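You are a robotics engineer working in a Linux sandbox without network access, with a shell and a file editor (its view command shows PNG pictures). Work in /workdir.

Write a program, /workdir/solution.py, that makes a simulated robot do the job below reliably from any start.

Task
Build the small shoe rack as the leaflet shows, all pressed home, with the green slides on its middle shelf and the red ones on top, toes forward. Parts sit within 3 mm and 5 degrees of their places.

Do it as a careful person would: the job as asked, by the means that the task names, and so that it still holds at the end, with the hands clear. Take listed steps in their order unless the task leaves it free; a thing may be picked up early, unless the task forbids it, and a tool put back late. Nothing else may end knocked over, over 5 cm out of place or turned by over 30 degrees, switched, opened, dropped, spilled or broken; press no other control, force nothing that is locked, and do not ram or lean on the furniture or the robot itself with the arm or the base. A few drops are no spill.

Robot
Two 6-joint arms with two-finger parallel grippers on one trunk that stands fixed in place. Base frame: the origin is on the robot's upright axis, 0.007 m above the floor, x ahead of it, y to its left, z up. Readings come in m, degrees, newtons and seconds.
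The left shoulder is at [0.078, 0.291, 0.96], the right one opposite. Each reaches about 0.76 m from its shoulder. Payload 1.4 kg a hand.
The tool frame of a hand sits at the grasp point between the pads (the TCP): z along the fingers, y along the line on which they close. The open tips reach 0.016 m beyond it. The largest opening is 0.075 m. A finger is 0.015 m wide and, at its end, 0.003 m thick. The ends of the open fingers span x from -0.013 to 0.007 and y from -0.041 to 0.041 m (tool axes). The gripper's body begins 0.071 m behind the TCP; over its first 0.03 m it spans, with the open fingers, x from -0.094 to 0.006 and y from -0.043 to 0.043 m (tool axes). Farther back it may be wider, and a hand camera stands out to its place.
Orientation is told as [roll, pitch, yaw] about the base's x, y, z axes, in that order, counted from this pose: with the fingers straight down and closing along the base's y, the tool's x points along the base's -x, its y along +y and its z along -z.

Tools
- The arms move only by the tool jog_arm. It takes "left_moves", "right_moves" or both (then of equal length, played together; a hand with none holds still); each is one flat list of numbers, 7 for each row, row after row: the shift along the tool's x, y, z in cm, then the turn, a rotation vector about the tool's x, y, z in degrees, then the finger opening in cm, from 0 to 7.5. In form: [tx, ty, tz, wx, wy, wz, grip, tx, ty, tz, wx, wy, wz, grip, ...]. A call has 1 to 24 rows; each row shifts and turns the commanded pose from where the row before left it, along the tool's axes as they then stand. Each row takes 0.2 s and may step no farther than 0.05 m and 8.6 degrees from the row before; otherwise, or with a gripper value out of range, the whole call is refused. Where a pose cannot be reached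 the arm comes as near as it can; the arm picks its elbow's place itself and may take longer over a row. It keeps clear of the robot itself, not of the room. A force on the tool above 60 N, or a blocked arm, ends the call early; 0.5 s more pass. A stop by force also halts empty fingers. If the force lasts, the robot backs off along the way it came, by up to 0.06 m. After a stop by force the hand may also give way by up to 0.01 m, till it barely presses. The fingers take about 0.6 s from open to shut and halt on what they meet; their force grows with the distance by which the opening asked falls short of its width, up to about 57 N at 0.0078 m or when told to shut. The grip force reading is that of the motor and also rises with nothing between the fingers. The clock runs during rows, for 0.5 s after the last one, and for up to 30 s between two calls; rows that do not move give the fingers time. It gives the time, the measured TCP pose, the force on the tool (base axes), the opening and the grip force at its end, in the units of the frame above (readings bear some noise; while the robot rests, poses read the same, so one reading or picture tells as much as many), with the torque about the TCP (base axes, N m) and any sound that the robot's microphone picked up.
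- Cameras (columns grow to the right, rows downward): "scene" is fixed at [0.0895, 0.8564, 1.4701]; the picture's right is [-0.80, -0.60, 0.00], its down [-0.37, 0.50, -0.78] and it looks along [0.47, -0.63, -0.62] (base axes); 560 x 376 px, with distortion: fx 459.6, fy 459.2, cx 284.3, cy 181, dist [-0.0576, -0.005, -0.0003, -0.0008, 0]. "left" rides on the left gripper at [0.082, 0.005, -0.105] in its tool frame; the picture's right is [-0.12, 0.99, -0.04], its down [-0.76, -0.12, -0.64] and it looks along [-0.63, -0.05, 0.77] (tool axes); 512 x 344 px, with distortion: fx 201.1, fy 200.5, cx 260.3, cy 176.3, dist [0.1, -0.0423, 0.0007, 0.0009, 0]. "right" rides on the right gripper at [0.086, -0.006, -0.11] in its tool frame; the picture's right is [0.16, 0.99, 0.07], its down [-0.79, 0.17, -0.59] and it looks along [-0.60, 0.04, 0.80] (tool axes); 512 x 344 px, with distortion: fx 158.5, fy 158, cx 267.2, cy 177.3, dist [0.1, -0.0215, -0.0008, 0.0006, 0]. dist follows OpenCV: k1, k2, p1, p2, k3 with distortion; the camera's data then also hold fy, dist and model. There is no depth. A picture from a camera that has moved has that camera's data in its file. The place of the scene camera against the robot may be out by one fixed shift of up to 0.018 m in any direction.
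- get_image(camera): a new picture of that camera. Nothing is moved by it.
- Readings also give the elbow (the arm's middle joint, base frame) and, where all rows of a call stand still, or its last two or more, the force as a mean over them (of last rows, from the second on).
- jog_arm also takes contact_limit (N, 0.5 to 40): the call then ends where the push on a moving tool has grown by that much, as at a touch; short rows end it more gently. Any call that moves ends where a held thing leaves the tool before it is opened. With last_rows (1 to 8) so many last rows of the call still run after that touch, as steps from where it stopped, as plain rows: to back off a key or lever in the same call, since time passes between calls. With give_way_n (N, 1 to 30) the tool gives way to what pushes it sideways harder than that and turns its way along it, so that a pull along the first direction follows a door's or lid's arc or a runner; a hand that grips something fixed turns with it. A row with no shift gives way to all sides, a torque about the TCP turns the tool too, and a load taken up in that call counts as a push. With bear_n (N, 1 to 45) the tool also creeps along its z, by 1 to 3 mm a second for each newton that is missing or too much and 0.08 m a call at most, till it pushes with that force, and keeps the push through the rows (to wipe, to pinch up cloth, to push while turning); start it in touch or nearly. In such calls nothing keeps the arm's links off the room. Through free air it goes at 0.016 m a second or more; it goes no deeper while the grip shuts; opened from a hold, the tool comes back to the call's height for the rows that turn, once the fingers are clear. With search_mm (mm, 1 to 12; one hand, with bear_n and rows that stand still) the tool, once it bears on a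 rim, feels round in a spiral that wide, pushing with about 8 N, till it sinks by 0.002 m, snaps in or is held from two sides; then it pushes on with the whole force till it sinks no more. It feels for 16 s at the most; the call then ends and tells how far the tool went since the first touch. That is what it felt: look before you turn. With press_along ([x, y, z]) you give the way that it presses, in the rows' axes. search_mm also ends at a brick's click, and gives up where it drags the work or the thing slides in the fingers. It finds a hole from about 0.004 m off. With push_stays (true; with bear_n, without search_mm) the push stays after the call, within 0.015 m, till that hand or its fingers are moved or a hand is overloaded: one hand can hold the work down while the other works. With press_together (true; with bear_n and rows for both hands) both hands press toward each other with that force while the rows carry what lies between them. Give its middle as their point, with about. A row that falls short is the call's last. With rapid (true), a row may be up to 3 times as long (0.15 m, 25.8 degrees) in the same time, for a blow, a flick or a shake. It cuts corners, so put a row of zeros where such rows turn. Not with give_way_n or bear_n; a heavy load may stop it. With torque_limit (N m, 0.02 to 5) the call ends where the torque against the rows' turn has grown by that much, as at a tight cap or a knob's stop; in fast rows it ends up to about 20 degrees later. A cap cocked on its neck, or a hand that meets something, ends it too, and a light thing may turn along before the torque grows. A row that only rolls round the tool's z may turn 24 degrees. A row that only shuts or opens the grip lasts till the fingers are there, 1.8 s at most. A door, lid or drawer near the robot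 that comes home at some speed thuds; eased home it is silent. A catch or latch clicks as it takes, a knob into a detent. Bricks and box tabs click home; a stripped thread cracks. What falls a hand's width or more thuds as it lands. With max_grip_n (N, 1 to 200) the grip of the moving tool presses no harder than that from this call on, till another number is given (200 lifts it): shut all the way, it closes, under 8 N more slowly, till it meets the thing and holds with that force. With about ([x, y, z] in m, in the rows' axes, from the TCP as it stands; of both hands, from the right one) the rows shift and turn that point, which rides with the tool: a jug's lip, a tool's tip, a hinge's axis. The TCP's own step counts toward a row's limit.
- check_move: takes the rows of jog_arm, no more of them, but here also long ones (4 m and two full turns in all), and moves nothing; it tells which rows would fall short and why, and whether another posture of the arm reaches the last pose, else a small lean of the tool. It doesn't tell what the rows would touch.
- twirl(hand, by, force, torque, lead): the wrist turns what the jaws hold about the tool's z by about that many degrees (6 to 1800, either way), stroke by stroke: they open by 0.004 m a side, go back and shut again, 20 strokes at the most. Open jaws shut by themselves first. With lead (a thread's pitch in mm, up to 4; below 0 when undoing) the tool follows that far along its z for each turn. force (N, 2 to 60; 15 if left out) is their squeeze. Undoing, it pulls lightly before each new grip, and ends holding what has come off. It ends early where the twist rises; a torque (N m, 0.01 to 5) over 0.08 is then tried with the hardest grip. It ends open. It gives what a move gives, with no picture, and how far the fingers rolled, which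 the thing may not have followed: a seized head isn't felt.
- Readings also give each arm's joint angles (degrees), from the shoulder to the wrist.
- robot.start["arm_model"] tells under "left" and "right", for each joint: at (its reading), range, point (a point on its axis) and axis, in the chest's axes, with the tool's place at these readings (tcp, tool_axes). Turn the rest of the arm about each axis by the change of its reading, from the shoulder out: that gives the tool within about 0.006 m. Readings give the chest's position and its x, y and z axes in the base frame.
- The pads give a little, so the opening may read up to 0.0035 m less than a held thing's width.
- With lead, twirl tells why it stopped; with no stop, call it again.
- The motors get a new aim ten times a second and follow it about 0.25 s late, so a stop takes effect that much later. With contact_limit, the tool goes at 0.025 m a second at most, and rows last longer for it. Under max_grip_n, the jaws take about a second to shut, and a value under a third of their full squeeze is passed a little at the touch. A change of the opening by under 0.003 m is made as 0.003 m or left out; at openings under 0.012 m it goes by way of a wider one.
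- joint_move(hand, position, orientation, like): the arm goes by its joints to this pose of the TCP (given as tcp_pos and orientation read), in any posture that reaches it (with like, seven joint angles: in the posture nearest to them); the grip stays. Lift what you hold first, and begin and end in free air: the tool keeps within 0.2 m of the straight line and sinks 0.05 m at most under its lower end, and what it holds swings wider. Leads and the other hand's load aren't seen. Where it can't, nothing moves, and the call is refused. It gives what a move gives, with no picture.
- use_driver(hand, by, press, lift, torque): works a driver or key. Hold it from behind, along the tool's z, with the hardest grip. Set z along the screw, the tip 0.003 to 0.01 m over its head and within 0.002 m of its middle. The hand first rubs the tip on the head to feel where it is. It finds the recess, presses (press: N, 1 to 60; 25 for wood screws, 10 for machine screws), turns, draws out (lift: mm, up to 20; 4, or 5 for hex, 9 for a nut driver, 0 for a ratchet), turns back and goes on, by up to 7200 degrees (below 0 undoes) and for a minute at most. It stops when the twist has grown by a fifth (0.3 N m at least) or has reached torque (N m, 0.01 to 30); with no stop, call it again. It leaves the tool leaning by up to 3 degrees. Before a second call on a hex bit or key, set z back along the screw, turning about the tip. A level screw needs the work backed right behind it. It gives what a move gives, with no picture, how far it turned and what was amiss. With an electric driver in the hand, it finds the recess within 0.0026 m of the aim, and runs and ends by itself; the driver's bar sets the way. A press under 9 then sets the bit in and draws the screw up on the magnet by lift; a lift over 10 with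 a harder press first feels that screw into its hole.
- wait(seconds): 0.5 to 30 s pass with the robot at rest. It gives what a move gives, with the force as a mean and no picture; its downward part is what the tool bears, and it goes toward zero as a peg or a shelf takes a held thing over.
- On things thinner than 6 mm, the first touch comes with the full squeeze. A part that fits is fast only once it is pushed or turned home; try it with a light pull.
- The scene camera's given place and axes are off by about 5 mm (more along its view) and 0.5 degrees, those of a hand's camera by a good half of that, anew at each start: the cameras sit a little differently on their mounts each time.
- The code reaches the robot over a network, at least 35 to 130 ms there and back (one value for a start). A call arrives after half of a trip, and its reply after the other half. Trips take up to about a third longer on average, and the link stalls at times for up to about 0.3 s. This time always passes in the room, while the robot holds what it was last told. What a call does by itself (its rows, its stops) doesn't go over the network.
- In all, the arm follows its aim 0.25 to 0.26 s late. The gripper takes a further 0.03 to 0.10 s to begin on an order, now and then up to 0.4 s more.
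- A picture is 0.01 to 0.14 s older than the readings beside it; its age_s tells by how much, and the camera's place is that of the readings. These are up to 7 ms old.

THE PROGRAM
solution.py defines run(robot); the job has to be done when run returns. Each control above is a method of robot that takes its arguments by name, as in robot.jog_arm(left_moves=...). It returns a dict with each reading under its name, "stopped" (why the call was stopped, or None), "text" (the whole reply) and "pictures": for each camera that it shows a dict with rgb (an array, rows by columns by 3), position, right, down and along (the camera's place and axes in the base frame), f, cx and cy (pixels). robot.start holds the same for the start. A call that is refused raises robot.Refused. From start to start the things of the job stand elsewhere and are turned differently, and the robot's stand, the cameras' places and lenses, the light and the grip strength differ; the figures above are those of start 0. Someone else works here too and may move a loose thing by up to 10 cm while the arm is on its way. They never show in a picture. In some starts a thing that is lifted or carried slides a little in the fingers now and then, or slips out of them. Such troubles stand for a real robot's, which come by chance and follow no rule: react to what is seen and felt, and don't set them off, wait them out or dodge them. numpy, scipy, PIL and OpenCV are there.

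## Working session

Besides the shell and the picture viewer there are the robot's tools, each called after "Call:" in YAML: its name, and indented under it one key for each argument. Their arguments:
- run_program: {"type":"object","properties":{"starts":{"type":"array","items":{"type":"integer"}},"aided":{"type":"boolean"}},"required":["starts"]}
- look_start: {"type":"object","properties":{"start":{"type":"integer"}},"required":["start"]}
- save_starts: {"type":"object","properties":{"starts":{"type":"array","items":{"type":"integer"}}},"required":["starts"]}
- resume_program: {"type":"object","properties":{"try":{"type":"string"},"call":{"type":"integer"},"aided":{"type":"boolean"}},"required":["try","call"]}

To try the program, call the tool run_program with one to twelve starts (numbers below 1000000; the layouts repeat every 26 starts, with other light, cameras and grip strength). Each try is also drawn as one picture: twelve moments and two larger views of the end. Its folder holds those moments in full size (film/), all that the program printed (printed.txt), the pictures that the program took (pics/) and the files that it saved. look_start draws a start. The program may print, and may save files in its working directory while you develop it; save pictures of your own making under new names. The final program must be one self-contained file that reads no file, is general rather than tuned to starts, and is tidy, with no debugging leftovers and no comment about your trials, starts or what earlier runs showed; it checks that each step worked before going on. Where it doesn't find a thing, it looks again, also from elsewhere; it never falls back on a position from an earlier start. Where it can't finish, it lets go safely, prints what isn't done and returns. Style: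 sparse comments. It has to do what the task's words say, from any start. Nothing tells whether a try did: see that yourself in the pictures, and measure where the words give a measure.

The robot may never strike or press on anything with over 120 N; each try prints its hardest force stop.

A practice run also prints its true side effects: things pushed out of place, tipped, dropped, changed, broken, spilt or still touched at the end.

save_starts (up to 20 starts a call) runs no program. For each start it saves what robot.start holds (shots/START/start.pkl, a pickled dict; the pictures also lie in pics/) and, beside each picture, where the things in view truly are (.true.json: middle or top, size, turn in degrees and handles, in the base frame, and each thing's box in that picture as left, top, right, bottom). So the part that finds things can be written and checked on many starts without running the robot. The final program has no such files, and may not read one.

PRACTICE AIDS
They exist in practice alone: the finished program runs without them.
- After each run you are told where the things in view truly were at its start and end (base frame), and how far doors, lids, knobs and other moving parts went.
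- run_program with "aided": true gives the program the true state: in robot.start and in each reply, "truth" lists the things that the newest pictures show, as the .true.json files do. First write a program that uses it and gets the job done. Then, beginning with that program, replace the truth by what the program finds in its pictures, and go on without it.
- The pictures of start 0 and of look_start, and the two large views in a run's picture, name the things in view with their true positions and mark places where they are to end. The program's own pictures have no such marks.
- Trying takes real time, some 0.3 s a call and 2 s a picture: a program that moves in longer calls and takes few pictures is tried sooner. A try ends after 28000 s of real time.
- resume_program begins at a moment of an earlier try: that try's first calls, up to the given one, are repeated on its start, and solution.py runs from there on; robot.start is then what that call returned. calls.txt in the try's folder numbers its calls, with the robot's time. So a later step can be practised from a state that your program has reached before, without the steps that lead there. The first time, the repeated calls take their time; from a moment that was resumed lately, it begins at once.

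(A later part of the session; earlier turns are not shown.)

```bash
cd /workdir; for s in 16 4; do grep -v "view\|CHECK\|release\|watch" runs/018_start$s/log.txt | cut -c1-130; done
```

```text
[   27 #16] cre [10.  2. -6.] 0.2 | blu [10.  2. -6.] 0.4 | pin [11. -0. -5.] 0.2 | tub [10.  1. -6.] 0.1 | gre [ 8.  3. -7.] 0.4 
[   27 #16] STEP 0 a tube on the blue shelf
[   33 #17] > take left tube8 tilt 36
[   42 #26] grip miss [0.2 1.2 0.3] [-0.12  0.22  0.06]
[   50 #31] seen [ 1.3 -5.1 30.7] [-4.   1.6 -0.3]
[   54 #36] seen [ 1.   0.7 10.5] [-3.9  1.2 -0.2]
[   58 #39] seen [-0.1  0.6  1.6] [ 0.4 -0.1  0.2]
[   58 #39] sink
[   60 #42] seen [ 0.7  0.4 -4.1] [ 0.1 -0.7  0.9]
[   63 #45] seen [ 1.   0.1 -9.9] [ 0.  -0.1  4.9]
[   65 #45] ROBOT None ['heard: snap']
[   70 #49] STEP 1 a tube on the blue shelf
[   74 #50] > take right tube9 tilt 18
[   82 #59] grip miss [0.3 0.9 0.5] [-0.14  0.14  0.09]
[   89 #64] seen [ 1.6  2.3 29.9] [-4.8 -0.8 -1.9]
[   95 #69] seen [-0.8  1.1 11.5] [3.7 1.2 0.5]
[   99 #72] seen [-0.9 -0.8  4.9] [3.5 0.4 0.5]
[  102 #75] seen [ 0.2 -0.   4.8] [ 2.2 -0.3  1. ]
[  102 #75] sink
[  104 #78] seen [-2.2 -0.6 -0.5] [-1.3 -0.1  7.7]
[  108 #81] seen [0.2 0.7 2.1] [2.7 0.4 1.4]
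[  108 #81] sink
[  110 #84] seen [ 0.7  0.1 -4.7] [1.6 0.2 1.1]
[  112 #87] seen [  0.2  -0.1 -10.4] [2.5 0.6 4.7]
[  117 #89] ROBOT None ['heard: snap']
[  122 #93] STEP 2 a tube on the blue shelf
[  125 #94] > take left tube14 tilt 12
[  132 #103] grip miss [ 1.7 -1.  -0.7] [-0.11 -0.21  0.15]
[  139 #109] seen [ 1.1  2.4 27.8] [-2.4  1.5 -0.8]
[  144 #114] seen [ 0.  -1.2 12.4] [0.1 1.3 0.4]
[  148 #117] seen [-1.  -0.4  1.3] [ 1.9 -0.1  0.9]
[  152 #120] seen [-0.6 -1.1  2.9] [-0.5 -0.6  0.8]
[  155 #123] seen [0.5 0.1 2.9] [-0.6  0.8  1.4]
[  155 #123] sink
[  158 #126] seen [-0.   0.3 -5.6] [-0.3  0.4  0. ]
[  159 #129] seen [ 0.8 -0.  -9.4] [-0.6  0.8  0.6]
[  165 #132] ROBOT None ['heard: snap']
[  170 #136] STEP 3 a tube on the blue shelf
[  174 #137] > take right tube10 tilt 12
[  181 #146] grip miss [ 1.1 -2.   0. ] [-0.36 -0.15 -0.02]
[  188 #152] seen [ 0.3 -1.8 29.1] [-1.8 -0.9 -1.2]
[  196 #157] seen [ 1.   0.7 12.7] [-0.7  0.3  0.2]
[  200 #160] seen [0.8 1.4 3.3] [-0.7 -0.5  1.9]
[  203 #163] seen [ 0.8 -0.1  1.8] [-0.3 -0.5  0.3]
[  203 #163] sink
[  205 #166] seen [ 1.  -0.  -3.1] [ 0.  -0.7  0.7]
[  208 #169] seen [  0.6  -0.3 -10.4] [ 1.   1.3 10. ]
[  213 #172] ROBOT None ['heard: snap']
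[  218 #176] STEP 4 the cream shelf
[  221 #177] > take left cream shelf0 tilt 36
[  225 #177] ROBOT None ['heard: thud']
[  230 #186] grip miss [6.5 0.8 0.3] [-0.01  1.17  0.35]
[  241 #192] seen [-4.6  1.7 21.6] [-7.4  2.1 24.3] [-4.5  3.  17.8] [-7.3  3.5 20.5] [-3.3  0.  -3.1]
[  246 #197] seen [-75.8  49.1   9.7] [ 5.2 49.9  9.6] [-75.5  12.3   8.8] [ 5.5 13.1  8.6] [ 2.  -0.4 -0.2]
[  254 #201] seen [-4.7  3.8 -0.1] [-3.4  4.1  1.4] [-4.7  3.3 -0.3] [-3.4  3.5  1.2] [0.9 0.4 0.3]
[  258 #204] seen [0.1 0.8 0.5] [-1.   0.6  2.9] [ 0.   1.4 -0.2] [-1.2  1.2  2.1] [-0.4  0.3 -0.7]
[  261 #207] seen [-0.9  1.1 -1.4] [-0.4  1.2 -0.3] [-0.9  0.9 -2.5] [-0.4  1.  -1.4] [ 1.9 -0.9 -0.2]
[  265 #210] seen [2.7 0.5 2.8] [1.3 0.3 2.4] [2.6 1.1 3.1] [1.2 0.9 2.6] [ 0.6 -0.7 -0.6]
[  268 #213] seen [0.7 0.6 4.8] [-0.2  0.4  4.5] [0.6 1.  4.8] [-0.2  0.8  4.6] [ 0.5 -0.3 -0.3]
[  268 #213] sink
[  271 #216] seen [ 0.3  0.3 -4.3] [-0.1  0.3 -4.5] [ 0.3  0.5 -4.4] [-0.2  0.5 -4.6] [-0.8  1.1 -0.7]
[  273 #219] seen [  0.7   0.1 -10.4] [  0.5   0.  -10.7] [  0.7   0.2 -10.4] [  0.5   0.1 -10.7] [ 0.2  1.2 -1.4]
[   15 #10] pin [ 1.  4. -6.] 0.2 | blu [ 1.  2. -6.] 0.1 | cre [ 2.  2. -6.] -0.2 | tub [ 0.  2. -6.] -0.4 | gre [ 0.  4. -6.] -0
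[   15 #10] STEP 0 a tube on the blue shelf
[   19 #11] > take left tube8 tilt 48
[   27 #20] grip miss [-0.8  1.2  1.1] [-0.17 -0.33 -0.12]
[   34 #25] seen [ 2.3 -2.  30.2] [ 0.1 -0.6  0.1]
[   39 #30] seen [ 0.4  0.6 12.4] [0.1 0.2 1.2]
[   43 #33] seen [-1.2  0.4 -0.8] [ 2.1 -0.4  0.4]
[   46 #36] seen [-0.9 -0.6  0.2] [ 2.7 -0.1 -0.2]
[   49 #39] seen [ 0.9 -0.3  3. ] [-1.7  0.4 -0.4]
[   49 #39] sink
[   51 #42] seen [ 1.6 -0.4 -1.4] [-0.6 -0.2 -0.6]
[   55 #45] seen [ 1.2 -0.2  5.4] [-4.1  1.4 -0.8]
[   58 #48] seen [0.2 0.1 4.9] [-0.6  0.6  0.9]
[   58 #48] sink
[   60 #51] seen [ 1.2  0.8 -5.3] [-1.9  0.8  0. ]
[   62 #54] seen [  0.9   0.7 -11.5] [0.8 0.6 0.9]
[   68 #56] ROBOT None ['heard: snap']
[   74 #60] STEP 1 a tube on the blue shelf
[   78 #61] > take right tube9 tilt 48
[   86 #70] grip miss [1.9 0.8 1. ] [-0.31  0.31  0.5 ]
[   95 #76] seen [-2.4 -0.6 27.7] [-5.2 -0.9 -0.2]
[  101 #81] seen [-1.1 -0.8 10.4] [1.5 0.7 0.7]
[  104 #84] seen [-0.9 -1.   1.1] [0.2 0.6 1.8]
[  108 #87] seen [-1.1 -1.   0.7] [-0.6  0.  -0.4]
[  111 #90] seen [-0.1  0.   3.3] [-0.4 -0.8  0.8]
[  111 #90] sink
[  113 #93] seen [ 0.7  0.1 -2.8] [-1.5 -0.6  0.9]
[  115 #96] seen [  1.   -0.5 -10.9] [-2.5 -1.7  3.1]
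[  123 #99] ROBOT None ['heard: snap']
[  129 #103] STEP 2 a tube on the blue shelf
[  133 #104] > take left tube11 tilt 18
[  140 #113] grip miss [-0.5 -0.7 -0.7] [ 0.16 -0.    0.1 ]
[  148 #118] seen [ 1.7 -0.  29.6] [-4.6  0.6 -1.5]
[  154 #123] seen [ 4.4 -2.4 11.3] [-4.1  0.7 -0.9]
[  157 #126] seen [1.8 1.3 3.4] [ 1.5 -0.1  0.7]
[  160 #129] seen [-1.   0.9  1.1] [ 3.5 -1.2  0.2]
[  163 #132] seen [-0.7 -0.1  2.2] [ 0.3 -0.4 -0.3]
[  163 #132] sink
[  166 #135] seen [ 0.2  0.2 -4.6] [ 3.4 -0.8  0.5]
[  168 #138] seen [ -0.3   0.5 -11.2] [ 1.  -0.5  1.3]
[  174 #141] ROBOT None ['heard: snap']
[  179 #145] STEP 3 a tube on the blue shelf
[  182 #146] > take right tube10 tilt 18
[  189 #155] grip miss [-1.3 -0.3 -0.2] [-0.04 -0.45  0.03]
[  195 #160] seen [ 1.1 -2.6 26.8] [-2.6 -1.7 -1.2]
[  201 #165] seen [ 1.5 -0.4 11.1] [4.2 1.1 0.8]
[  205 #168] seen [2.8 1.8 6. ] [1.4 1.1 0.4]
[  208 #171] seen [-3.1 -0.6 -0.1] [3.  1.5 1.3]
[  211 #174] seen [2.2 1.1 3.5] [ 2.5  0.5 -0.2]
[  215 #177] seen [0.6 0.5 2.4] [ 0.1  0.1 -0.5]
[  215 #177] sink
[  217 #180] seen [ 0.5  0.2 -4.9] [3.1 0.2 0.3]
[  219 #183] seen [ 0.5  0.1 -9.9] [1.9 0.8 0. ]
[  224 #186] ROBOT None ['heard: snap']
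[  230 #190] STEP 4 the cream shelf
[  234 #191] > take right cream shelf2 tilt 48
[  241 #200] grip miss [ 2.   0.1 -0.3] [-0.06  0.25 -0.03]
[  253 #206] seen [ 36.2 -67.3 -50.5] [-44.7 -50.5  63.1] [ 32.5 -30.  -52.8] [-48.4 -13.2  60.8] [-4.   0.  -1.1]
[  253 #206] Traceback (most recent call last):
  File "solution.py", line 1718, in run
    checkpoint(job, n); log('STEP', n, name); f(*a)
                                              ~^^^^
  File "solution.py", line 1589, in set_shelf
    self.seat(hand, below, T, CORNERS - SHELF_HEIGHT * UP)
    ~~~~~~~~~^^^^^^^^^^^^^^^^^^^^^^^^^^^^^^^^^^^^^^^^^^^^^
  File "solution.py", line 1713, in seat
    checkpoint(j, 's%d' % n); return oseat(j, hand, parent, T, spots)
                                     ~~~~~^^^^^^^^^^^^^^^^^^^^^^^^^^^
  File "solution.py", line 1558, in seat
    arms.glide(hand, goal(0.012))
    ~~~~~~~~~~^^^^^^^^^^^^^^^^^^^
  File "solution.py", line 1024, in glide
    path = self.joints(hand, blend(here, goal, np.linspace(0, 1, 2 + int(gap(here, goal)[0] / 0.01))[1:]))
  File "solution.py", line 1018, in joints
    raise Trouble("a pose is out of reach")
<run_path>.Trouble: a pose is out of reach
```

```bash
cd /workdir && ls -la . src && wc -l src/*.py *.py && cat build.py x1.py
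```

```text
.:
total 156
drwxr-xr-x  9 agent agent  4096 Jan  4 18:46 .
drwxr-xr-x 22 root  root   4096 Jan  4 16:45 ..
-rw-r--r--  1 agent agent   596 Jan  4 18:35 build.py
-rw-r--r--  1 agent agent  1720 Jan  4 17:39 dev.py
-rw-r--r--  1 agent agent  2604 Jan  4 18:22 mock.py
-rw-r--r--  1 agent agent  1359 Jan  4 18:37 off.py
drwxr-xr-x  4 agent agent  4096 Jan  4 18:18 old
drwxr-xr-x  2 agent agent  4096 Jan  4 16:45 pics
drwxr-xr-x 30 agent agent  4096 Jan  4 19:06 runs
-rw-r--r--  1 agent agent   429 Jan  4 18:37 sheet.py
drwxr-xr-x 42 agent agent  4096 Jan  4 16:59 shots
-rw-r--r--  1 agent agent 83963 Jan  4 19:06 solution.py
drwxr-xr-x  2 agent agent  4096 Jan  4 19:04 src
drwxr-xr-x  3 agent agent  4096 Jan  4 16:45 start0
-rw-r--r--  1 agent agent   244 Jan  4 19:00 t1.py
-rw-r--r--  1 agent agent   361 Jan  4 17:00 tr.py
drwxr-xr-x  2 agent agent  4096 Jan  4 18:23 v
-rw-r--r--  1 agent agent   561 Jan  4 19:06 x1.py
-rw-r--r--  1 agent agent   731 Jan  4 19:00 x2.py

src:
total 104
drwxr-xr-x 2 agent agent  4096 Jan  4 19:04 .
drwxr-xr-x 9 agent agent  4096 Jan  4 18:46 ..
-rw-r--r-- 1 agent agent  9477 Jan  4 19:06 arms.py
-rw-r--r-- 1 agent agent  7664 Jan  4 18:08 cam.py
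-rw-r--r-- 1 agent agent  5850 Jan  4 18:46 devhooks.py
-rw-r--r-- 1 agent agent  7059 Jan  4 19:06 eyes.py
-rw-r--r-- 1 agent agent  7826 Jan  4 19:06 job.py
-rw-r--r-- 1 agent agent  6166 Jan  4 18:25 kin.py
-rw-r--r-- 1 agent agent 10417 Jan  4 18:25 plan.py
-rw-r--r-- 1 agent agent  9273 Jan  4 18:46 shapes.py
-rw-r--r-- 1 agent agent 19670 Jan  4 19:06 world.py
   183 src/arms.py
   157 src/cam.py
    96 src/devhooks.py
   128 src/eyes.py
   177 src/job.py
   197 src/kin.py
   182 src/plan.py
   177 src/shapes.py
   410 src/world.py
    10 build.py
    27 dev.py
    55 mock.py
    22 off.py
     8 sheet.py
  1721 solution.py
     4 t1.py
     8 tr.py
    14 x1.py
     9 x2.py
  3585 total
"""build.py [experiment.py [checkpoint.pkl]]"""
import sys,base64,zlib,pickle
s=''.join(open(f'/workdir/src/{m}.py').read() for m in 'kin shapes cam world arms eyes plan job'.split())
if len(sys.argv)>1:
    s+=open('/workdir/src/devhooks.py').read()+open(sys.argv[1]).read()
    if len(sys.argv)>2:
        b=open(sys.argv[2],'rb').read();s+='\nRESUME = %r\n'%base64.b64encode(zlib.compress(b));print('call',pickle.loads(b)['call'])
else:
    s=''.join(l for l in s.splitlines(True) if not l.lstrip().startswith('log('))
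compile(s,'solution.py','exec');open('/workdir/solution.py','w').write(s)
FIRST, LAST = 0, 5
def run(robot):
    trace(Job, 'take', 'watch', 'release', 'hand_over', 'put_down')
    oseat = Job.seat
    def seat(j, hand, parent, T, spots):
        checkpoint(j, 's%d' % n); return oseat(j, hand, parent, T, spots)
    Job.seat = seat
    try:
        job = dev_job(robot)
        for n, (name, f, a) in list(enumerate(job.steps()))[FIRST:LAST]:
            checkpoint(job, n); log('STEP', n, name); f(*a)
        checkpoint(job, LAST)
    except Exception: log(traceback.format_exc()); print(traceback.format_exc()[-300:])
    finish()
```

```bash
cd /workdir && cat src/kin.py src/shapes.py src/cam.py
```

```text
import functools
import itertools

import cv2
import numpy as np
from scipy.spatial.transform import Rotation

# ---------------------------------------------------------------- poses

UP = np.array([0.0, 0.0, 1.0])
DOWN_TOOL = np.diag([-1.0, 1.0, -1.0])
SIDE = {"left": 1.0, "right": -1.0}
OTHER = {"left": "right", "right": "left"}


def rot(v):
    v = np.asarray(v, float)
    if v.ndim == 1:
        return cv2.Rodrigues(v)[0]
    return Rotation.from_rotvec(v.reshape(-1, 3)).as_matrix().reshape(v.shape + (3,))


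def rotvec(R):
    return Rotation.from_matrix(R).as_rotvec()


def about(axis, deg):
    a = np.radians(deg)
    i, j = (axis + 1) % 3, (axis + 2) % 3
    R = np.zeros(np.shape(a) + (3, 3))
    R[..., axis, axis] = 1
    R[..., i, i] = R[..., j, j] = np.cos(a)
    R[..., j, i] = np.sin(a)
    R[..., i, j] = -R[..., j, i]
    return R


def rx(deg):
    return about(0, deg)


def ry(deg):
    return about(1, deg)


def rz(deg):
    return about(2, deg)


def pose(R, p=(0, 0, 0)):
    T = np.zeros(np.broadcast_shapes(np.shape(R)[:-2], np.shape(p)[:-1]) + (4, 4))
    T[..., :3, :3], T[..., :3, 3], T[..., 3, 3] = R, p, 1
    return T


def shift(x=0.0, y=0.0, z=0.0):
    return pose(np.eye(3), np.stack(np.broadcast_arrays(x, y, z), -1))


def twist(x):
    return pose(rot(x[..., 3:6]), x[..., :3])


def untwist(T):
    return np.concatenate([T[..., :3, 3], rotvec(T[..., :3, :3])], -1)


inv = np.linalg.inv


def apply(T, P):
    """Points P carried by a pose, or by each of a stack of poses."""
    if T.ndim == 2:
        return np.asarray(P) @ T[:3, :3].T + T[:3, 3]
    return P @ np.swapaxes(T[..., :3, :3], -1, -2) + T[..., None, :3, 3]


def scaled(T, s):
    return pose(T[..., :3, :3], T[..., :3, 3] * s)


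def length(v):
    return np.linalg.norm(v, axis=-1)


def unit(v):
    return v / np.maximum(length(v), 1e-12)[..., None]


def yaw_of(T):
    return np.degrees(np.arctan2(T[..., 1, 0], T[..., 0, 0]))


def tilt_of(T):
    return np.degrees(np.arccos(np.clip(T[..., 2, 2], -1, 1)))


def wrap(deg, period=360.0):
    return (deg + period / 2) % period - period / 2


def gap(A, B):
    """Distance (m) and angle (degrees) between two poses."""
    cos = ((A[..., :3, :3] * B[..., :3, :3]).sum((-1, -2)) - 1) / 2
    return length(A[..., :3, 3] - B[..., :3, 3]), np.degrees(np.arccos(np.clip(cos, -1, 1)))


def blend(A, B, t):
    t = np.asarray(t, float)[..., None]
    turn = rotvec(A[:3, :3].T @ B[:3, :3])
    return pose(A[:3, :3] @ rot(turn * t), A[:3, 3] + t * (B[:3, 3] - A[:3, 3]))


def point_motion(P):
    """For each point, the matrix that turns a small twist into its shift."""
    return np.concatenate([np.tile(np.eye(3), (len(P), 1, 1)), np.cross(P[:, None], np.eye(3))], 2)


def tool_axes(heading, tilt):
    """Fingers down, then leaning by tilt towards the heading; they close level."""
    return rz(heading) @ ry(-np.asarray(tilt, float)) @ DOWN_TOOL


def combinations(*values):
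    return [a.ravel() for a in np.meshgrid(*values, indexing="ij")]


# ---------------------------------------------------------------- arm geometry

SHOULDER_Z, UPPER_ARM, WRIST_LINK = 0.96, 0.264, 0.074
FOREARM, FOREARM_BEND = np.hypot(0.245, 0.06), np.arctan2(0.06, 0.245)
TCP_FROM_WRIST = np.array([0.044, 0.0, 0.1663])
JOINT_LOW = np.array([-148.0, -88, 2, -88, -88, -118])
JOINT_HIGH = np.array([148.0, 118, 175, 88, 88, 118])
JOINT_STIFFNESS = np.array([225.0, 225, 240, 13, 11, 10])
LEVEL_TOOL = np.array([[0.0, 0, 1], [0, 1, 0], [-1, 0, 0]])


def arm_base(hand):
    return np.array([0.06, 0.3 * SIDE[hand], SHOULDER_Z])


def bearing(hand, p):
    d = p - arm_base(hand)
    return np.degrees(np.arctan2(d[..., 1], d[..., 0]))


def forward(hand, q):
    """Tool pose, and a point on each joint's axis and that axis."""
    q = np.moveaxis(np.asarray(q, float), -1, 0)
    swing = rz(q[0])
    shoulder = arm_base(hand) + 0.02 * swing[..., 0]
    elbow = shoulder + UPPER_ARM * (swing @ ry(q[1]))[..., 2]
    fore = elbow + swing @ ry(q[1] + q[2] - 90) @ [0.245, 0, 0.06]
    link = swing @ ry(q[1] + q[2] + q[3] - 90)
    wrist = fore + WRIST_LINK * link[..., 0]
    R = link @ rz(q[4]) @ rx(q[5]) @ LEVEL_TOOL
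    points = np.stack([shoulder - 0.02 * swing[..., 0], shoulder, elbow, fore, wrist, wrist], -2)
    axes = np.stack([swing[..., 2], swing[..., 1], swing[..., 1], swing[..., 1], link[..., 2], R[..., 2]], -2)
    return pose(R, wrist + R @ TCP_FROM_WRIST), points, axes


def joint_room(q):
    return np.minimum(q - JOINT_LOW, JOINT_HIGH - q).min(-1)


def inverse(hand, T):
    """Joint angles for tool poses and the room (degrees, 1 for 1 mm of reach) that they leave."""
    w = T[..., :3, 3] - T[..., :3, :3] @ TCP_FROM_WRIST - arm_base(hand)
    swing = np.degrees(np.arctan2(w[..., 1], w[..., 0]))
    M = rz(-swing) @ T[..., :3, :3] @ LEVEL_TOOL.T
    pitch = np.arctan2(-M[..., 2, 0], M[..., 0, 0])
    r = length(w[..., :2]) - 0.02 - WRIST_LINK * np.cos(pitch)
    h = w[..., 2] + WRIST_LINK * np.sin(pitch)
    d = np.hypot(r, h)
    bend = np.arccos(np.clip((d * d - UPPER_ARM ** 2 - FOREARM ** 2) / (2 * UPPER_ARM * FOREARM), -1, 1))
    lean = np.arctan2(r, h) - np.arctan2(FOREARM * np.sin(bend), UPPER_ARM + FOREARM * np.cos(bend))
    bend = bend + FOREARM_BEND
    q = np.degrees(np.stack([np.radians(swing), lean, bend, pitch - lean - bend + np.pi / 2,
                             np.arcsin(np.clip(M[..., 1, 0], -1, 1)), np.arctan2(-M[..., 1, 2], M[..., 1, 1])], -1))
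    return q, np.minimum(joint_room(q), 1000 * (UPPER_ARM + FOREARM - d))


def yielding(hand, q, point):
    """How far the joints' aims have to lead them (degrees) for each newton that a point of the hand bears down with."""
    _, joints, axes = forward(hand, q)
    return np.degrees(-np.cross(axes, point[..., None, :] - joints)[..., 2] / JOINT_STIFFNESS)


def read_pose(reply, hand):
    R = Rotation.from_euler("xyz", reply[hand + "_orientation"], degrees=True).as_matrix()
    return pose(R @ DOWN_TOOL, reply[hand + "_tcp_pos"])


def read_joints(reply, hand):
    a, s = reply[hand + "_joint angles"], SIDE[hand]
    return np.array([-s * a[0], a[1], a[3], a[4], s * (a[5] - 90), -s * a[6]])


# ---------------------------------------------------------------- shapes, at their nominal size

SHELF_HALF, SHELF_HEIGHT, PLATE, SKIRT = np.array([0.1476, 0.0726]), 0.030, 0.004, 0.017
BOSS_AT, BOSS_RADIUS, SOCKET_RADIUS, SOCKET_DEPTH = np.array([0.1376, 0.0625]), 0.0124, 0.0084, 0.012
CORNERS = np.array([[-1, 1, 0], [1, 1, 0], [-1, -1, 0], [1, -1, 0]]) * np.r_[BOSS_AT, 0]
SLOT_PITCH, RIM_AT = np.array([0.0564, 0.0255]), 0.0659
TUBE_RADIUS, TUBE_LENGTH = 0.008, 0.127
STOREY = TUBE_LENGTH + SHELF_HEIGHT - 2 * SOCKET_DEPTH
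BLOCK_HALF, BLOCK_HEIGHT = np.array([0.13, 0.042]), 0.026
BLOCK_HOLES = np.array([[x, y, 0.006] for x in (-0.105, -0.035, 0.035, 0.105) for y in (-0.024, 0.024)])
SLIDE_HALF, SLIDE_HEIGHT, SOLE, STRAP = np.array([0.0675, 0.0285]), 0.0505, 0.015, (-0.004, 0.0384)
SLIDE_AT = 0.056


def ring(radius, z, n=24):
    a = np.linspace(0, 2 * np.pi, n, endpoint=False)
    return np.stack([radius * np.cos(a), radius * np.sin(a), np.full(n, z)], 1)


def box_corners(low, high):
    return np.array(list(itertools.product(*zip(low, high))), float)


def silhouette(pieces, eye, step):
    """Outline of convex pieces seen from eye. Rows: point, tangent, outward direction, wall depth."""
    ahead = unit(np.vstack(pieces).mean(0) - eye)
    across = np.linalg.svd(ahead[None])[2][1:]

    def flat(P):
        return np.float32(1000 * (P - eye) @ across.T / np.maximum((P - eye) @ ahead, 1e-3)[:, None])

    hulls = [piece[cv2.convexHull(flat(piece), returnPoints=False)[:, 0]] for piece in pieces]
    rows = []
    for hull in hulls:
        sides = np.roll(hull, -1, 0) - hull
        run = np.r_[0, np.cumsum(length(np.cross(sides, unit(hull - eye))))]
        at = np.interp(np.arange(step / 2, run[-1], step), run, np.arange(len(run)))
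        k = at.astype(int)
        P = hull[k] + (at - k)[:, None] * sides[k]
        out = unit(np.cross(sides[k], P - eye))
        out *= np.sign((out * (P - hull.mean(0))).sum(1))[:, None]
        keep = np.ones(len(P), bool)
        for other in (flat(h) for h in hulls if h is not hull):
            a, b = flat(P + 0.0005 * out)[:, None] - other, np.roll(other, -1, 0) - other
            turn = a[..., 0] * b[:, 1] - a[..., 1] * b[:, 0]
            keep &= (turn > 0).any(1) & (turn < 0).any(1)
        rows.append(np.c_[P, unit(sides[k]), out, np.zeros(len(P))][keep])
    return np.vstack(rows)


def shelf_pattern():
    """Edges of a shelf's top face, in the rows of silhouette."""
    rows = []

    def line(a, b, out, n, wall=PLATE):
        rows.extend([*np.add(a, t * np.subtract(b, a)), *out, wall] for t in (np.arange(n) + 0.5) / n)

    def arc(centre, radius, a, b, n, way, wall=PLATE):
        for u in rz(a + (b - a) * (np.arange(n) + 0.5) / n)[:, :2, 0]:
            rows.append([*(centre + radius * u), *(way * u), wall])

    long, wide, fillet = 0.0239, 0.00815, 0.0074
    for x, y in np.array(list(itertools.product(range(-1, 2), range(-2, 3)))) * SLOT_PITCH:
        line((x, y + wide), (x + long - fillet, y + wide), (0, -1), 3)
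        arc((x + long - fillet, y + wide - fillet), fillet, 0, 90, 3, -1)
    fan = np.array([0.0868, 0])
    for inner, outer, a, b in ((0.0105, 0.0253, 0, 90), (0.0343, 0.0493, 0, 45), (0.0343, 0.0493, 45, 90)):
        arc(fan, outer, a + (b - a) / 4, b - (b - a) / 4, 4, -1)
        if b - a < 90:
            arc(fan, inner, a + 14, b - 14, 2, 1)
        for angle, way in ((a, 1), (b, -1)):
            u, v = rz(angle)[:2, 0], way * rz(angle)[:2, 1]
            line(fan + u * (inner + 0.004) + v * 0.0038, fan + u * (outer - 0.004) + v * 0.0038, v, 2)
    line((0, SHELF_HALF[1]), (0.128, SHELF_HALF[1]), (0, 1), 16, SKIRT)
    line((SHELF_HALF[0], 0), (SHELF_HALF[0], 0.053), (1, 0), 8, SKIRT)
    arc(BOSS_AT, BOSS_RADIUS, -25, 115, 6, 1, SHELF_HEIGHT)
    x, y, u, v, wall = np.vstack([np.array(rows) * [i, j, i, j, 1] for i in (1, -1) for j in (1, -1)]).T
    return np.stack([x, y, 0 * x, -v, u, 0 * x, u, v, 0 * x, wall], 1)


def slide_pieces():
    arc = rz(np.arange(0, 91, 10))[:, :2, 0]
    outline = np.vstack([[-0.0445, 0] + arc * [-0.023, 0.0227], [0.0365, 0] + arc * [0.031, 0.0266]])
    sole = [[x, side * y, z] for x, y in outline for side in (1, -1) for z in (SOLE - 0.0015, SOLE)]
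    strap = [[x, side * 0.0274 * y, 0.0094 + rise * z] for y, z in arc ** 0.83 for side in (1, -1)
             for x, rise in zip(STRAP, (0.0418, 0.0331))]
    return [np.array(sole), np.array(strap)]


class Shape:
    """Edges to look for, and boxes (low, high corner) that hide or stop other things."""

    def __init__(self, pieces, step, inset, boxes, pattern=None):
        self.pieces, self.step, self.inset, self.pattern = pieces, step, inset, pattern
        self.boxes = np.array(boxes, float)
        self.middle = (self.boxes[:, 0].min(0) + self.boxes[:, 1].max(0)) / 2
        grids = [combinations(*[np.linspace(a, b, int((b - a) / 0.03) + 2) for a, b in box.T]) for box in self.boxes]
        self.points = np.vstack([np.stack(g, 1) for g in grids])
        marks = self.points if pattern is None else pattern[:, :3]
        self.marks = marks[np.random.default_rng(0).permutation(len(marks))[:40]]

    def edges(self, eye):
        if self.pattern is not None and eye[2] > 0.12 * length(eye):
            return self.pattern
        return silhouette(self.pieces, eye, self.step)


PLATE_BOX = [[*-SHELF_HALF, -SKIRT], [*SHELF_HALF, 0]]
BLOCK_BOX = [[*-BLOCK_HALF, 0], [*BLOCK_HALF, BLOCK_HEIGHT]]
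BOSS = np.vstack([ring(BOSS_RADIUS, 0), ring(BOSS_RADIUS, -SHELF_HEIGHT)])
SHELF = Shape([box_corners(*PLATE_BOX)] + [c + BOSS for c in CORNERS], 0.003, 0.0035,
              [PLATE_BOX] + [[c - [0.011, 0.011, SHELF_HEIGHT], c + [0.011, 0.011, 0]] for c in CORNERS], shelf_pattern())
TUBE = Shape([np.vstack([ring(TUBE_RADIUS, 0), ring(TUBE_RADIUS, TUBE_LENGTH)])], 0.002, 0.002,
             [[[-0.0075, -0.0075, 0], [0.0075, 0.0075, TUBE_LENGTH]]])
BLOCK = Shape([box_corners(*BLOCK_BOX)[1::2]], 0.004, 0.005, [BLOCK_BOX])
SLIDE = Shape(slide_pieces(), 0.0025, 0.005, [[[-SLIDE_HALF[0], -0.022, 0], [SLIDE_HALF[0], 0.022, SOLE]],
                                             [[STRAP[0], -0.027, 0], [STRAP[1], 0.027, 0.032]],
                                             [[STRAP[0], -0.018, 0], [STRAP[1], 0.018, SLIDE_HEIGHT]]])

# A finger's sections along the tool's z: where its back edge lies and how thick it is at its front.
FINGER_Z = np.array([-0.072, -0.056, -0.040, -0.020, -0.008, 0.0, 0.007, 0.013, 0.016])
FINGER_BACK = np.array([-0.068, -0.056, -0.0437, -0.0304, -0.023, -0.0178, -0.0114, -0.0059, -0.002])
FINGER_THICK = np.array([0.029, 0.028, 0.0198, 0.0111, 0.0069, 0.0057, 0.0045, 0.0034, 0.003])
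FINGER_FRONT = 0.005
FINGERTIP = np.array([0.003, 0, 0.016])
FINGER_BALLS = 36


def finger_edges(width):
    z = np.linspace(-0.039, 0.0125, 24)
    rows = []
    for side in (1, -1):
        back = np.stack([np.interp(z, FINGER_Z, FINGER_BACK), 0 * z + side * width / 2, z], 1)
        outer = np.stack([0 * z + FINGER_FRONT, side * (width / 2 + np.interp(z, FINGER_Z, FINGER_THICK)), z], 1)
        for P, way in ((back, -side), (outer, side)):
            rows.append(np.c_[P, unit(np.gradient(P, axis=0)), np.tile([0, way, 0, 0], (len(z), 1))])
        rows.append([[0.0043, side * (width / 2 + 0.0013), 0.016, 0, 1, 0, 0.6, 0, 0.8, 0]] * 3)
    return np.vstack(rows)


def hand_pieces(width):
    """Convex pieces of a hand that its own camera sees."""
    pieces = [box_corners((-0.094, -0.052, -0.094), (0.006, 0.052, -0.066)),
              box_corners((-0.08, -0.04, -0.16), (-0.004, 0.04, -0.09))]
    for side in (1, -1):
        y = side * width / 2
        cuts = np.array([[[back, y, z], [FINGER_FRONT, y, z], [FINGER_FRONT, y + side * thick, z]]
                         for z, back, thick in zip(FINGER_Z, FINGER_BACK, FINGER_THICK)])
        pieces += [cuts[:4].reshape(-1, 3), cuts[3:].reshape(-1, 3)]
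    return pieces


def hand_balls(width, camera):
    """Balls (x, y, z, radius) that fill a hand."""
    balls = []
    for z in (0.0135, 0.005, -0.006, -0.019, -0.035, -0.057):
        back, thick = np.interp(z, FINGER_Z, FINGER_BACK), np.interp(z, FINGER_Z, FINGER_THICK)
        for x, r in ((FINGER_FRONT - thick / 2, thick / 2), (back / 2, thick / 3), (back + thick / 4, thick / 4)):
            balls += [[x, side * (width / 2 + r), z, r + 0.001] for side in (1, -1)]
    balls += [[x, y, -0.085, 0.018] for x in (-0.08, -0.044, -0.008) for y in (-0.034, 0, 0.034)]
    balls += [[-0.044, 0, z, 0.036] for z in (-0.11, -0.14)]
    balls += [[*(camera + [0.006, 0, -0.008]), 0.021]]
    balls += [[x, 0, -0.112, 0.01] for x in (0.01, 0.035, 0.06)]
    return np.array(balls)


def link_balls(joints, axes):
    """Centres and radii of balls that fill an arm's links."""
    _, shoulder, elbow, fore, wrist, _ = np.moveaxis(joints, -2, 0)
    ahead, motor = unit(fore - elbow), 0.06 * axes[..., 4, :]
    crook = elbow + 0.045 * ahead + 0.05 * np.cross(ahead, axes[..., 1, :])
    centres = [shoulder + t * (elbow - shoulder) for t in (0.2, 0.4, 0.6, 0.8, 1)]
    centres += [crook + t * (fore - crook) for t in (0, 0.25, 0.5, 0.75, 1)]
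    centres += [wrist, wrist + motor, (fore + wrist) / 2 + motor]
    return np.stack(centres, -2), np.array([0.046] * 7 + [0.04] * 6)


# ---------------------------------------------------------------- pictures


class View:
    """One picture, its lens and the camera's pose as the robot reports it."""

    def __init__(self, camera, picture):
        self.camera = camera
        self.rgb = np.ascontiguousarray(picture["rgb"], np.uint8)
        self.h, self.w = self.rgb.shape[:2]
        u, _, vt = np.linalg.svd(np.array([picture["right"], picture["down"], picture["along"]], float).T)
        self.T = pose(u @ vt, picture["position"])
        self.f = np.float32([picture["f"], picture.get("fy", picture["f"])])
        self.c = np.float32([picture["cx"], picture["cy"]])
        self.dist = [float(k) for k in picture.get("dist", np.zeros(5))]
        self.soft = cv2.GaussianBlur(self.rgb.astype(np.float32), (0, 0), 0.6)
        self.mask = np.zeros((self.h, self.w), np.uint8)
        r = np.linspace(0, 3, 600)
        bent = self.bend(r, 0 * r, r * r)[0]
        self.rim = float(r[np.argmax(np.r_[np.diff(bent) < 0.002, True])] ** 2)

    def bend(self, x, y, r2):
        k1, k2, p1, p2, k3 = self.dist
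        k = 1 + r2 * (k1 + r2 * (k2 + r2 * k3))
        return x * k + 2 * p1 * x * y + p2 * (r2 + 2 * x * x), y * k + p1 * (r2 + 2 * y * y) + 2 * p2 * x * y

    def project(self, P):
        """Pixels of points (camera axes) and whether they lie in the picture."""
        z = np.maximum(P[..., 2], 1e-3)
        x, y = np.clip(P[..., 0] / z, -9, 9), np.clip(P[..., 1] / z, -9, 9)
        r2 = x * x + y * y
        u, v = self.bend(x, y, np.minimum(r2, self.rim))
        u, v = u * self.f[0] + self.c[0], v * self.f[1] + self.c[1]
        inside = (u > 3) & (v > 3) & (u < self.w - 4) & (v < self.h - 4)
        return np.stack([u, v], -1), inside & (z > 0.01) & (r2 < 0.9 * self.rim)

    def cover(self, pieces):
        for piece in pieces:
            cv2.fillConvexPoly(self.mask, cv2.convexHull(np.int32(self.project(piece)[0])), 255)
        self.mask = cv2.dilate(self.mask, np.ones((9, 9), np.uint8))

    def shows(self, P):
        uv, inside = self.project(P)
        return uv, inside & (sample(self.mask, uv) == 0)

    def tinted(self, tint):
        return self.soft if tint is None else self.soft @ np.float32(tint)


def sample(image, uv):
    flat = np.asarray(uv, np.float32).reshape(-1, 2)
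    n = len(flat)
    grid = np.zeros((n + -n % 512 or 512, 2), np.float32)
    grid[:n] = flat
    out = cv2.remap(image, grid.reshape(-1, 512, 2), None, cv2.INTER_LINEAR, borderMode=cv2.BORDER_REPLICATE)
    return out.reshape(len(grid), -1)[:n].reshape(uv.shape[:-1] + image.shape[2:])


def edge_frame(view, T, edges):
    """Pixels of edge points, outward normals there, and how a shift of each point moves it along its normal."""
    P = apply(T, edges[:, :3])
    uv = view.project(P)[0]
    flow = (view.project(P[:, None] + 1e-4 * T[:3, :3].T)[0] - uv[:, None]) / 1e-4
    along = unit(np.einsum("ni,nij->nj", edges[:, 3:6], flow))
    normal = np.stack([along[:, 1], -along[:, 0]], 1)
    slope = np.einsum("nij,nj->ni", flow, normal)
    way = np.where((slope * edges[:, 6:9]).sum(1) < 0, -1, 1)[:, None]
    return uv, normal * way, slope * way


def find_edges(image, uv, normal, reach, floor):
    """Offset along each normal to where a one-channel image falls most, or a colour image changes most."""
    reach = reach[:, None]
    most = np.ceil(reach.max()) + 1.5
    steps = np.arange(-most, most + 0.1, 0.5)
    line, aside = uv[:, None] + steps[:, None] * normal[:, None], (normal[:, ::-1] * [0.8, -0.8])[:, None]
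    profile = (sample(image, line + aside) + sample(image, line - aside)) / 2
    fall = profile[:, :-2] - profile[:, 2:]
    if fall.ndim == 3:
        fall = length(fall)
    a, b, c, at = fall[:, :-2], fall[:, 1:-1], fall[:, 2:], steps[2:-2]
    merit = b * ((b >= a) & (b > c) & (np.abs(at) <= reach)) * (1 - 0.6 * (at / reach) ** 2)
    i, k = np.arange(len(uv)), merit.argmax(1)
    a, b, c = a[i, k], b[i, k], c[i, k]
    offset = at[k] + 0.25 * (a - c) / np.minimum(a - 2 * b + c, -1e-6)
    found = (merit[i, k] > 0) & (b > floor)
    return np.where(found, offset, 0), found * np.clip(b / (3 * floor), 0, 1)


def contrast(view, image, poses, pairs):
    """For each pose, how plainly the inner points of the pairs stand out from the outer ones."""
    uv, ok = view.shows(apply(np.float32(poses), pairs))
    inner, outer = np.split(sample(image, uv), 2, 1)
    if image.ndim == 3:
        merit = np.tanh(length(inner - outer) / 40) - 0.2
    else:
        merit = np.tanh((inner - outer) / (0.15 * np.abs(inner) + 8))
    return (merit * np.logical_and(*np.split(ok, 2, 1))).mean(1)


def likely_shifts(view, image, T, spread, blur, edges, inset, rng):
    """The few shifts of pose T, drawn from its spread, that suit the picture best."""
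    edges = edges[rng.permutation(len(edges))[:140]]
    pairs = np.float32(np.vstack([edges[:, :3] + way * inset * edges[:, 6:9] for way in (-1, 1)]))
    root = np.linalg.cholesky(spread).T

    def merit(Z):
        return contrast(view, image, T @ twist(Z @ root), pairs) - 0.004 * (Z * Z).sum(1)

    Z = np.vstack([np.zeros(6), 1.3 * rng.normal(size=(int(np.clip(200 * blur ** 2, 80, 3000)), 6))])
    score = merit(Z)
    keep = int(np.clip(5 * blur, 3, 24))
    for step in np.geomspace(0.5, min(0.25, 0.2 / blur), 3 if blur < 1 else 6):
        Z = Z[np.argsort(-score)[:keep]]
        tries = Z[:, None] + step * rng.normal(size=(len(Z), 30, 6)) * (np.arange(30) > 0)[:, None]
        score = merit(tries.reshape(-1, 6)).reshape(len(Z), -1)
        Z, score = tries[np.arange(len(Z)), score.argmax(1)], score.max(1)
        keep = max(3, keep * 3 // 4)
    return Z[np.argsort(-score)[:1 if blur < 1 else 3]] @ root


class Fit:
    """A shift of pose T that puts a shape's edges on the picture's, its information, and the share of edges met."""

    EDGE_NOISE, SHARED_NOISE, FAINTEST = 0.5, 0.1, 2.5

    def __init__(self, view, image, T, spread, visible_edges, start):
        self.count, self.share = 0, 0.0
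        # Two further unknowns: how far blur moves every edge, and how much of a thin wall counts to the top.
        prior = np.diag([0.0] * 6 + [1 / 0.25 ** 2, 1 / 0.2 ** 2])
        prior[:6, :6] = inv(spread)
        usual = np.r_[np.zeros(7), 0.25]
        x = np.r_[start, usual[6:]]
        for reach in (5, 3.5, 2.5, 1.5, 1.5):
            at = T @ twist(x)
            edges = visible_edges(at)
            if len(edges) < 12:
                return
            uv, normal, slope = edge_frame(view, at, edges)
            span = np.clip((slope * edges[:, 6:9]).sum(1) * 0.008, 1.5, reach)
            offset, weight = find_edges(image, uv, normal, span, self.FAINTEST)
            wall = np.maximum(-slope[:, 2] * edges[:, 9], 0)
            J = np.c_[slope @ rot(x[3:6]).T, np.cross(edges[:, :3], slope), np.ones(len(uv)), wall * np.exp(-(wall / 3) ** 2)]
            offset -= J[:, 6:] @ x[6:]
            step, noise = np.zeros(8), self.EDGE_NOISE ** 2 + len(uv) * self.SHARED_NOISE ** 2
            for width in (1.0, 0.5, 0.3, 0.25):
                w = weight / (1 + ((offset - J @ step) / max(reach * width, 0.6)) ** 2) ** 2 / noise
                info = J.T @ (J * w[:, None]) + prior
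                step = np.linalg.solve(info, J.T @ (w * offset) - prior @ (x - usual))
            x += step
        self.met = (weight > 0) & (np.abs(offset - J @ step) < 0.8)
        self.count, self.share = self.met.sum(), self.met.mean()
        self.shift, self.spread, self.pose = x[:6], inv(info)[:6, :6], T @ twist(x)
        self.surprise = np.sqrt(x[:6] @ prior[:6, :6] @ x[:6])
        self.edges, self.uv, self.normal = edges, uv, normal
```

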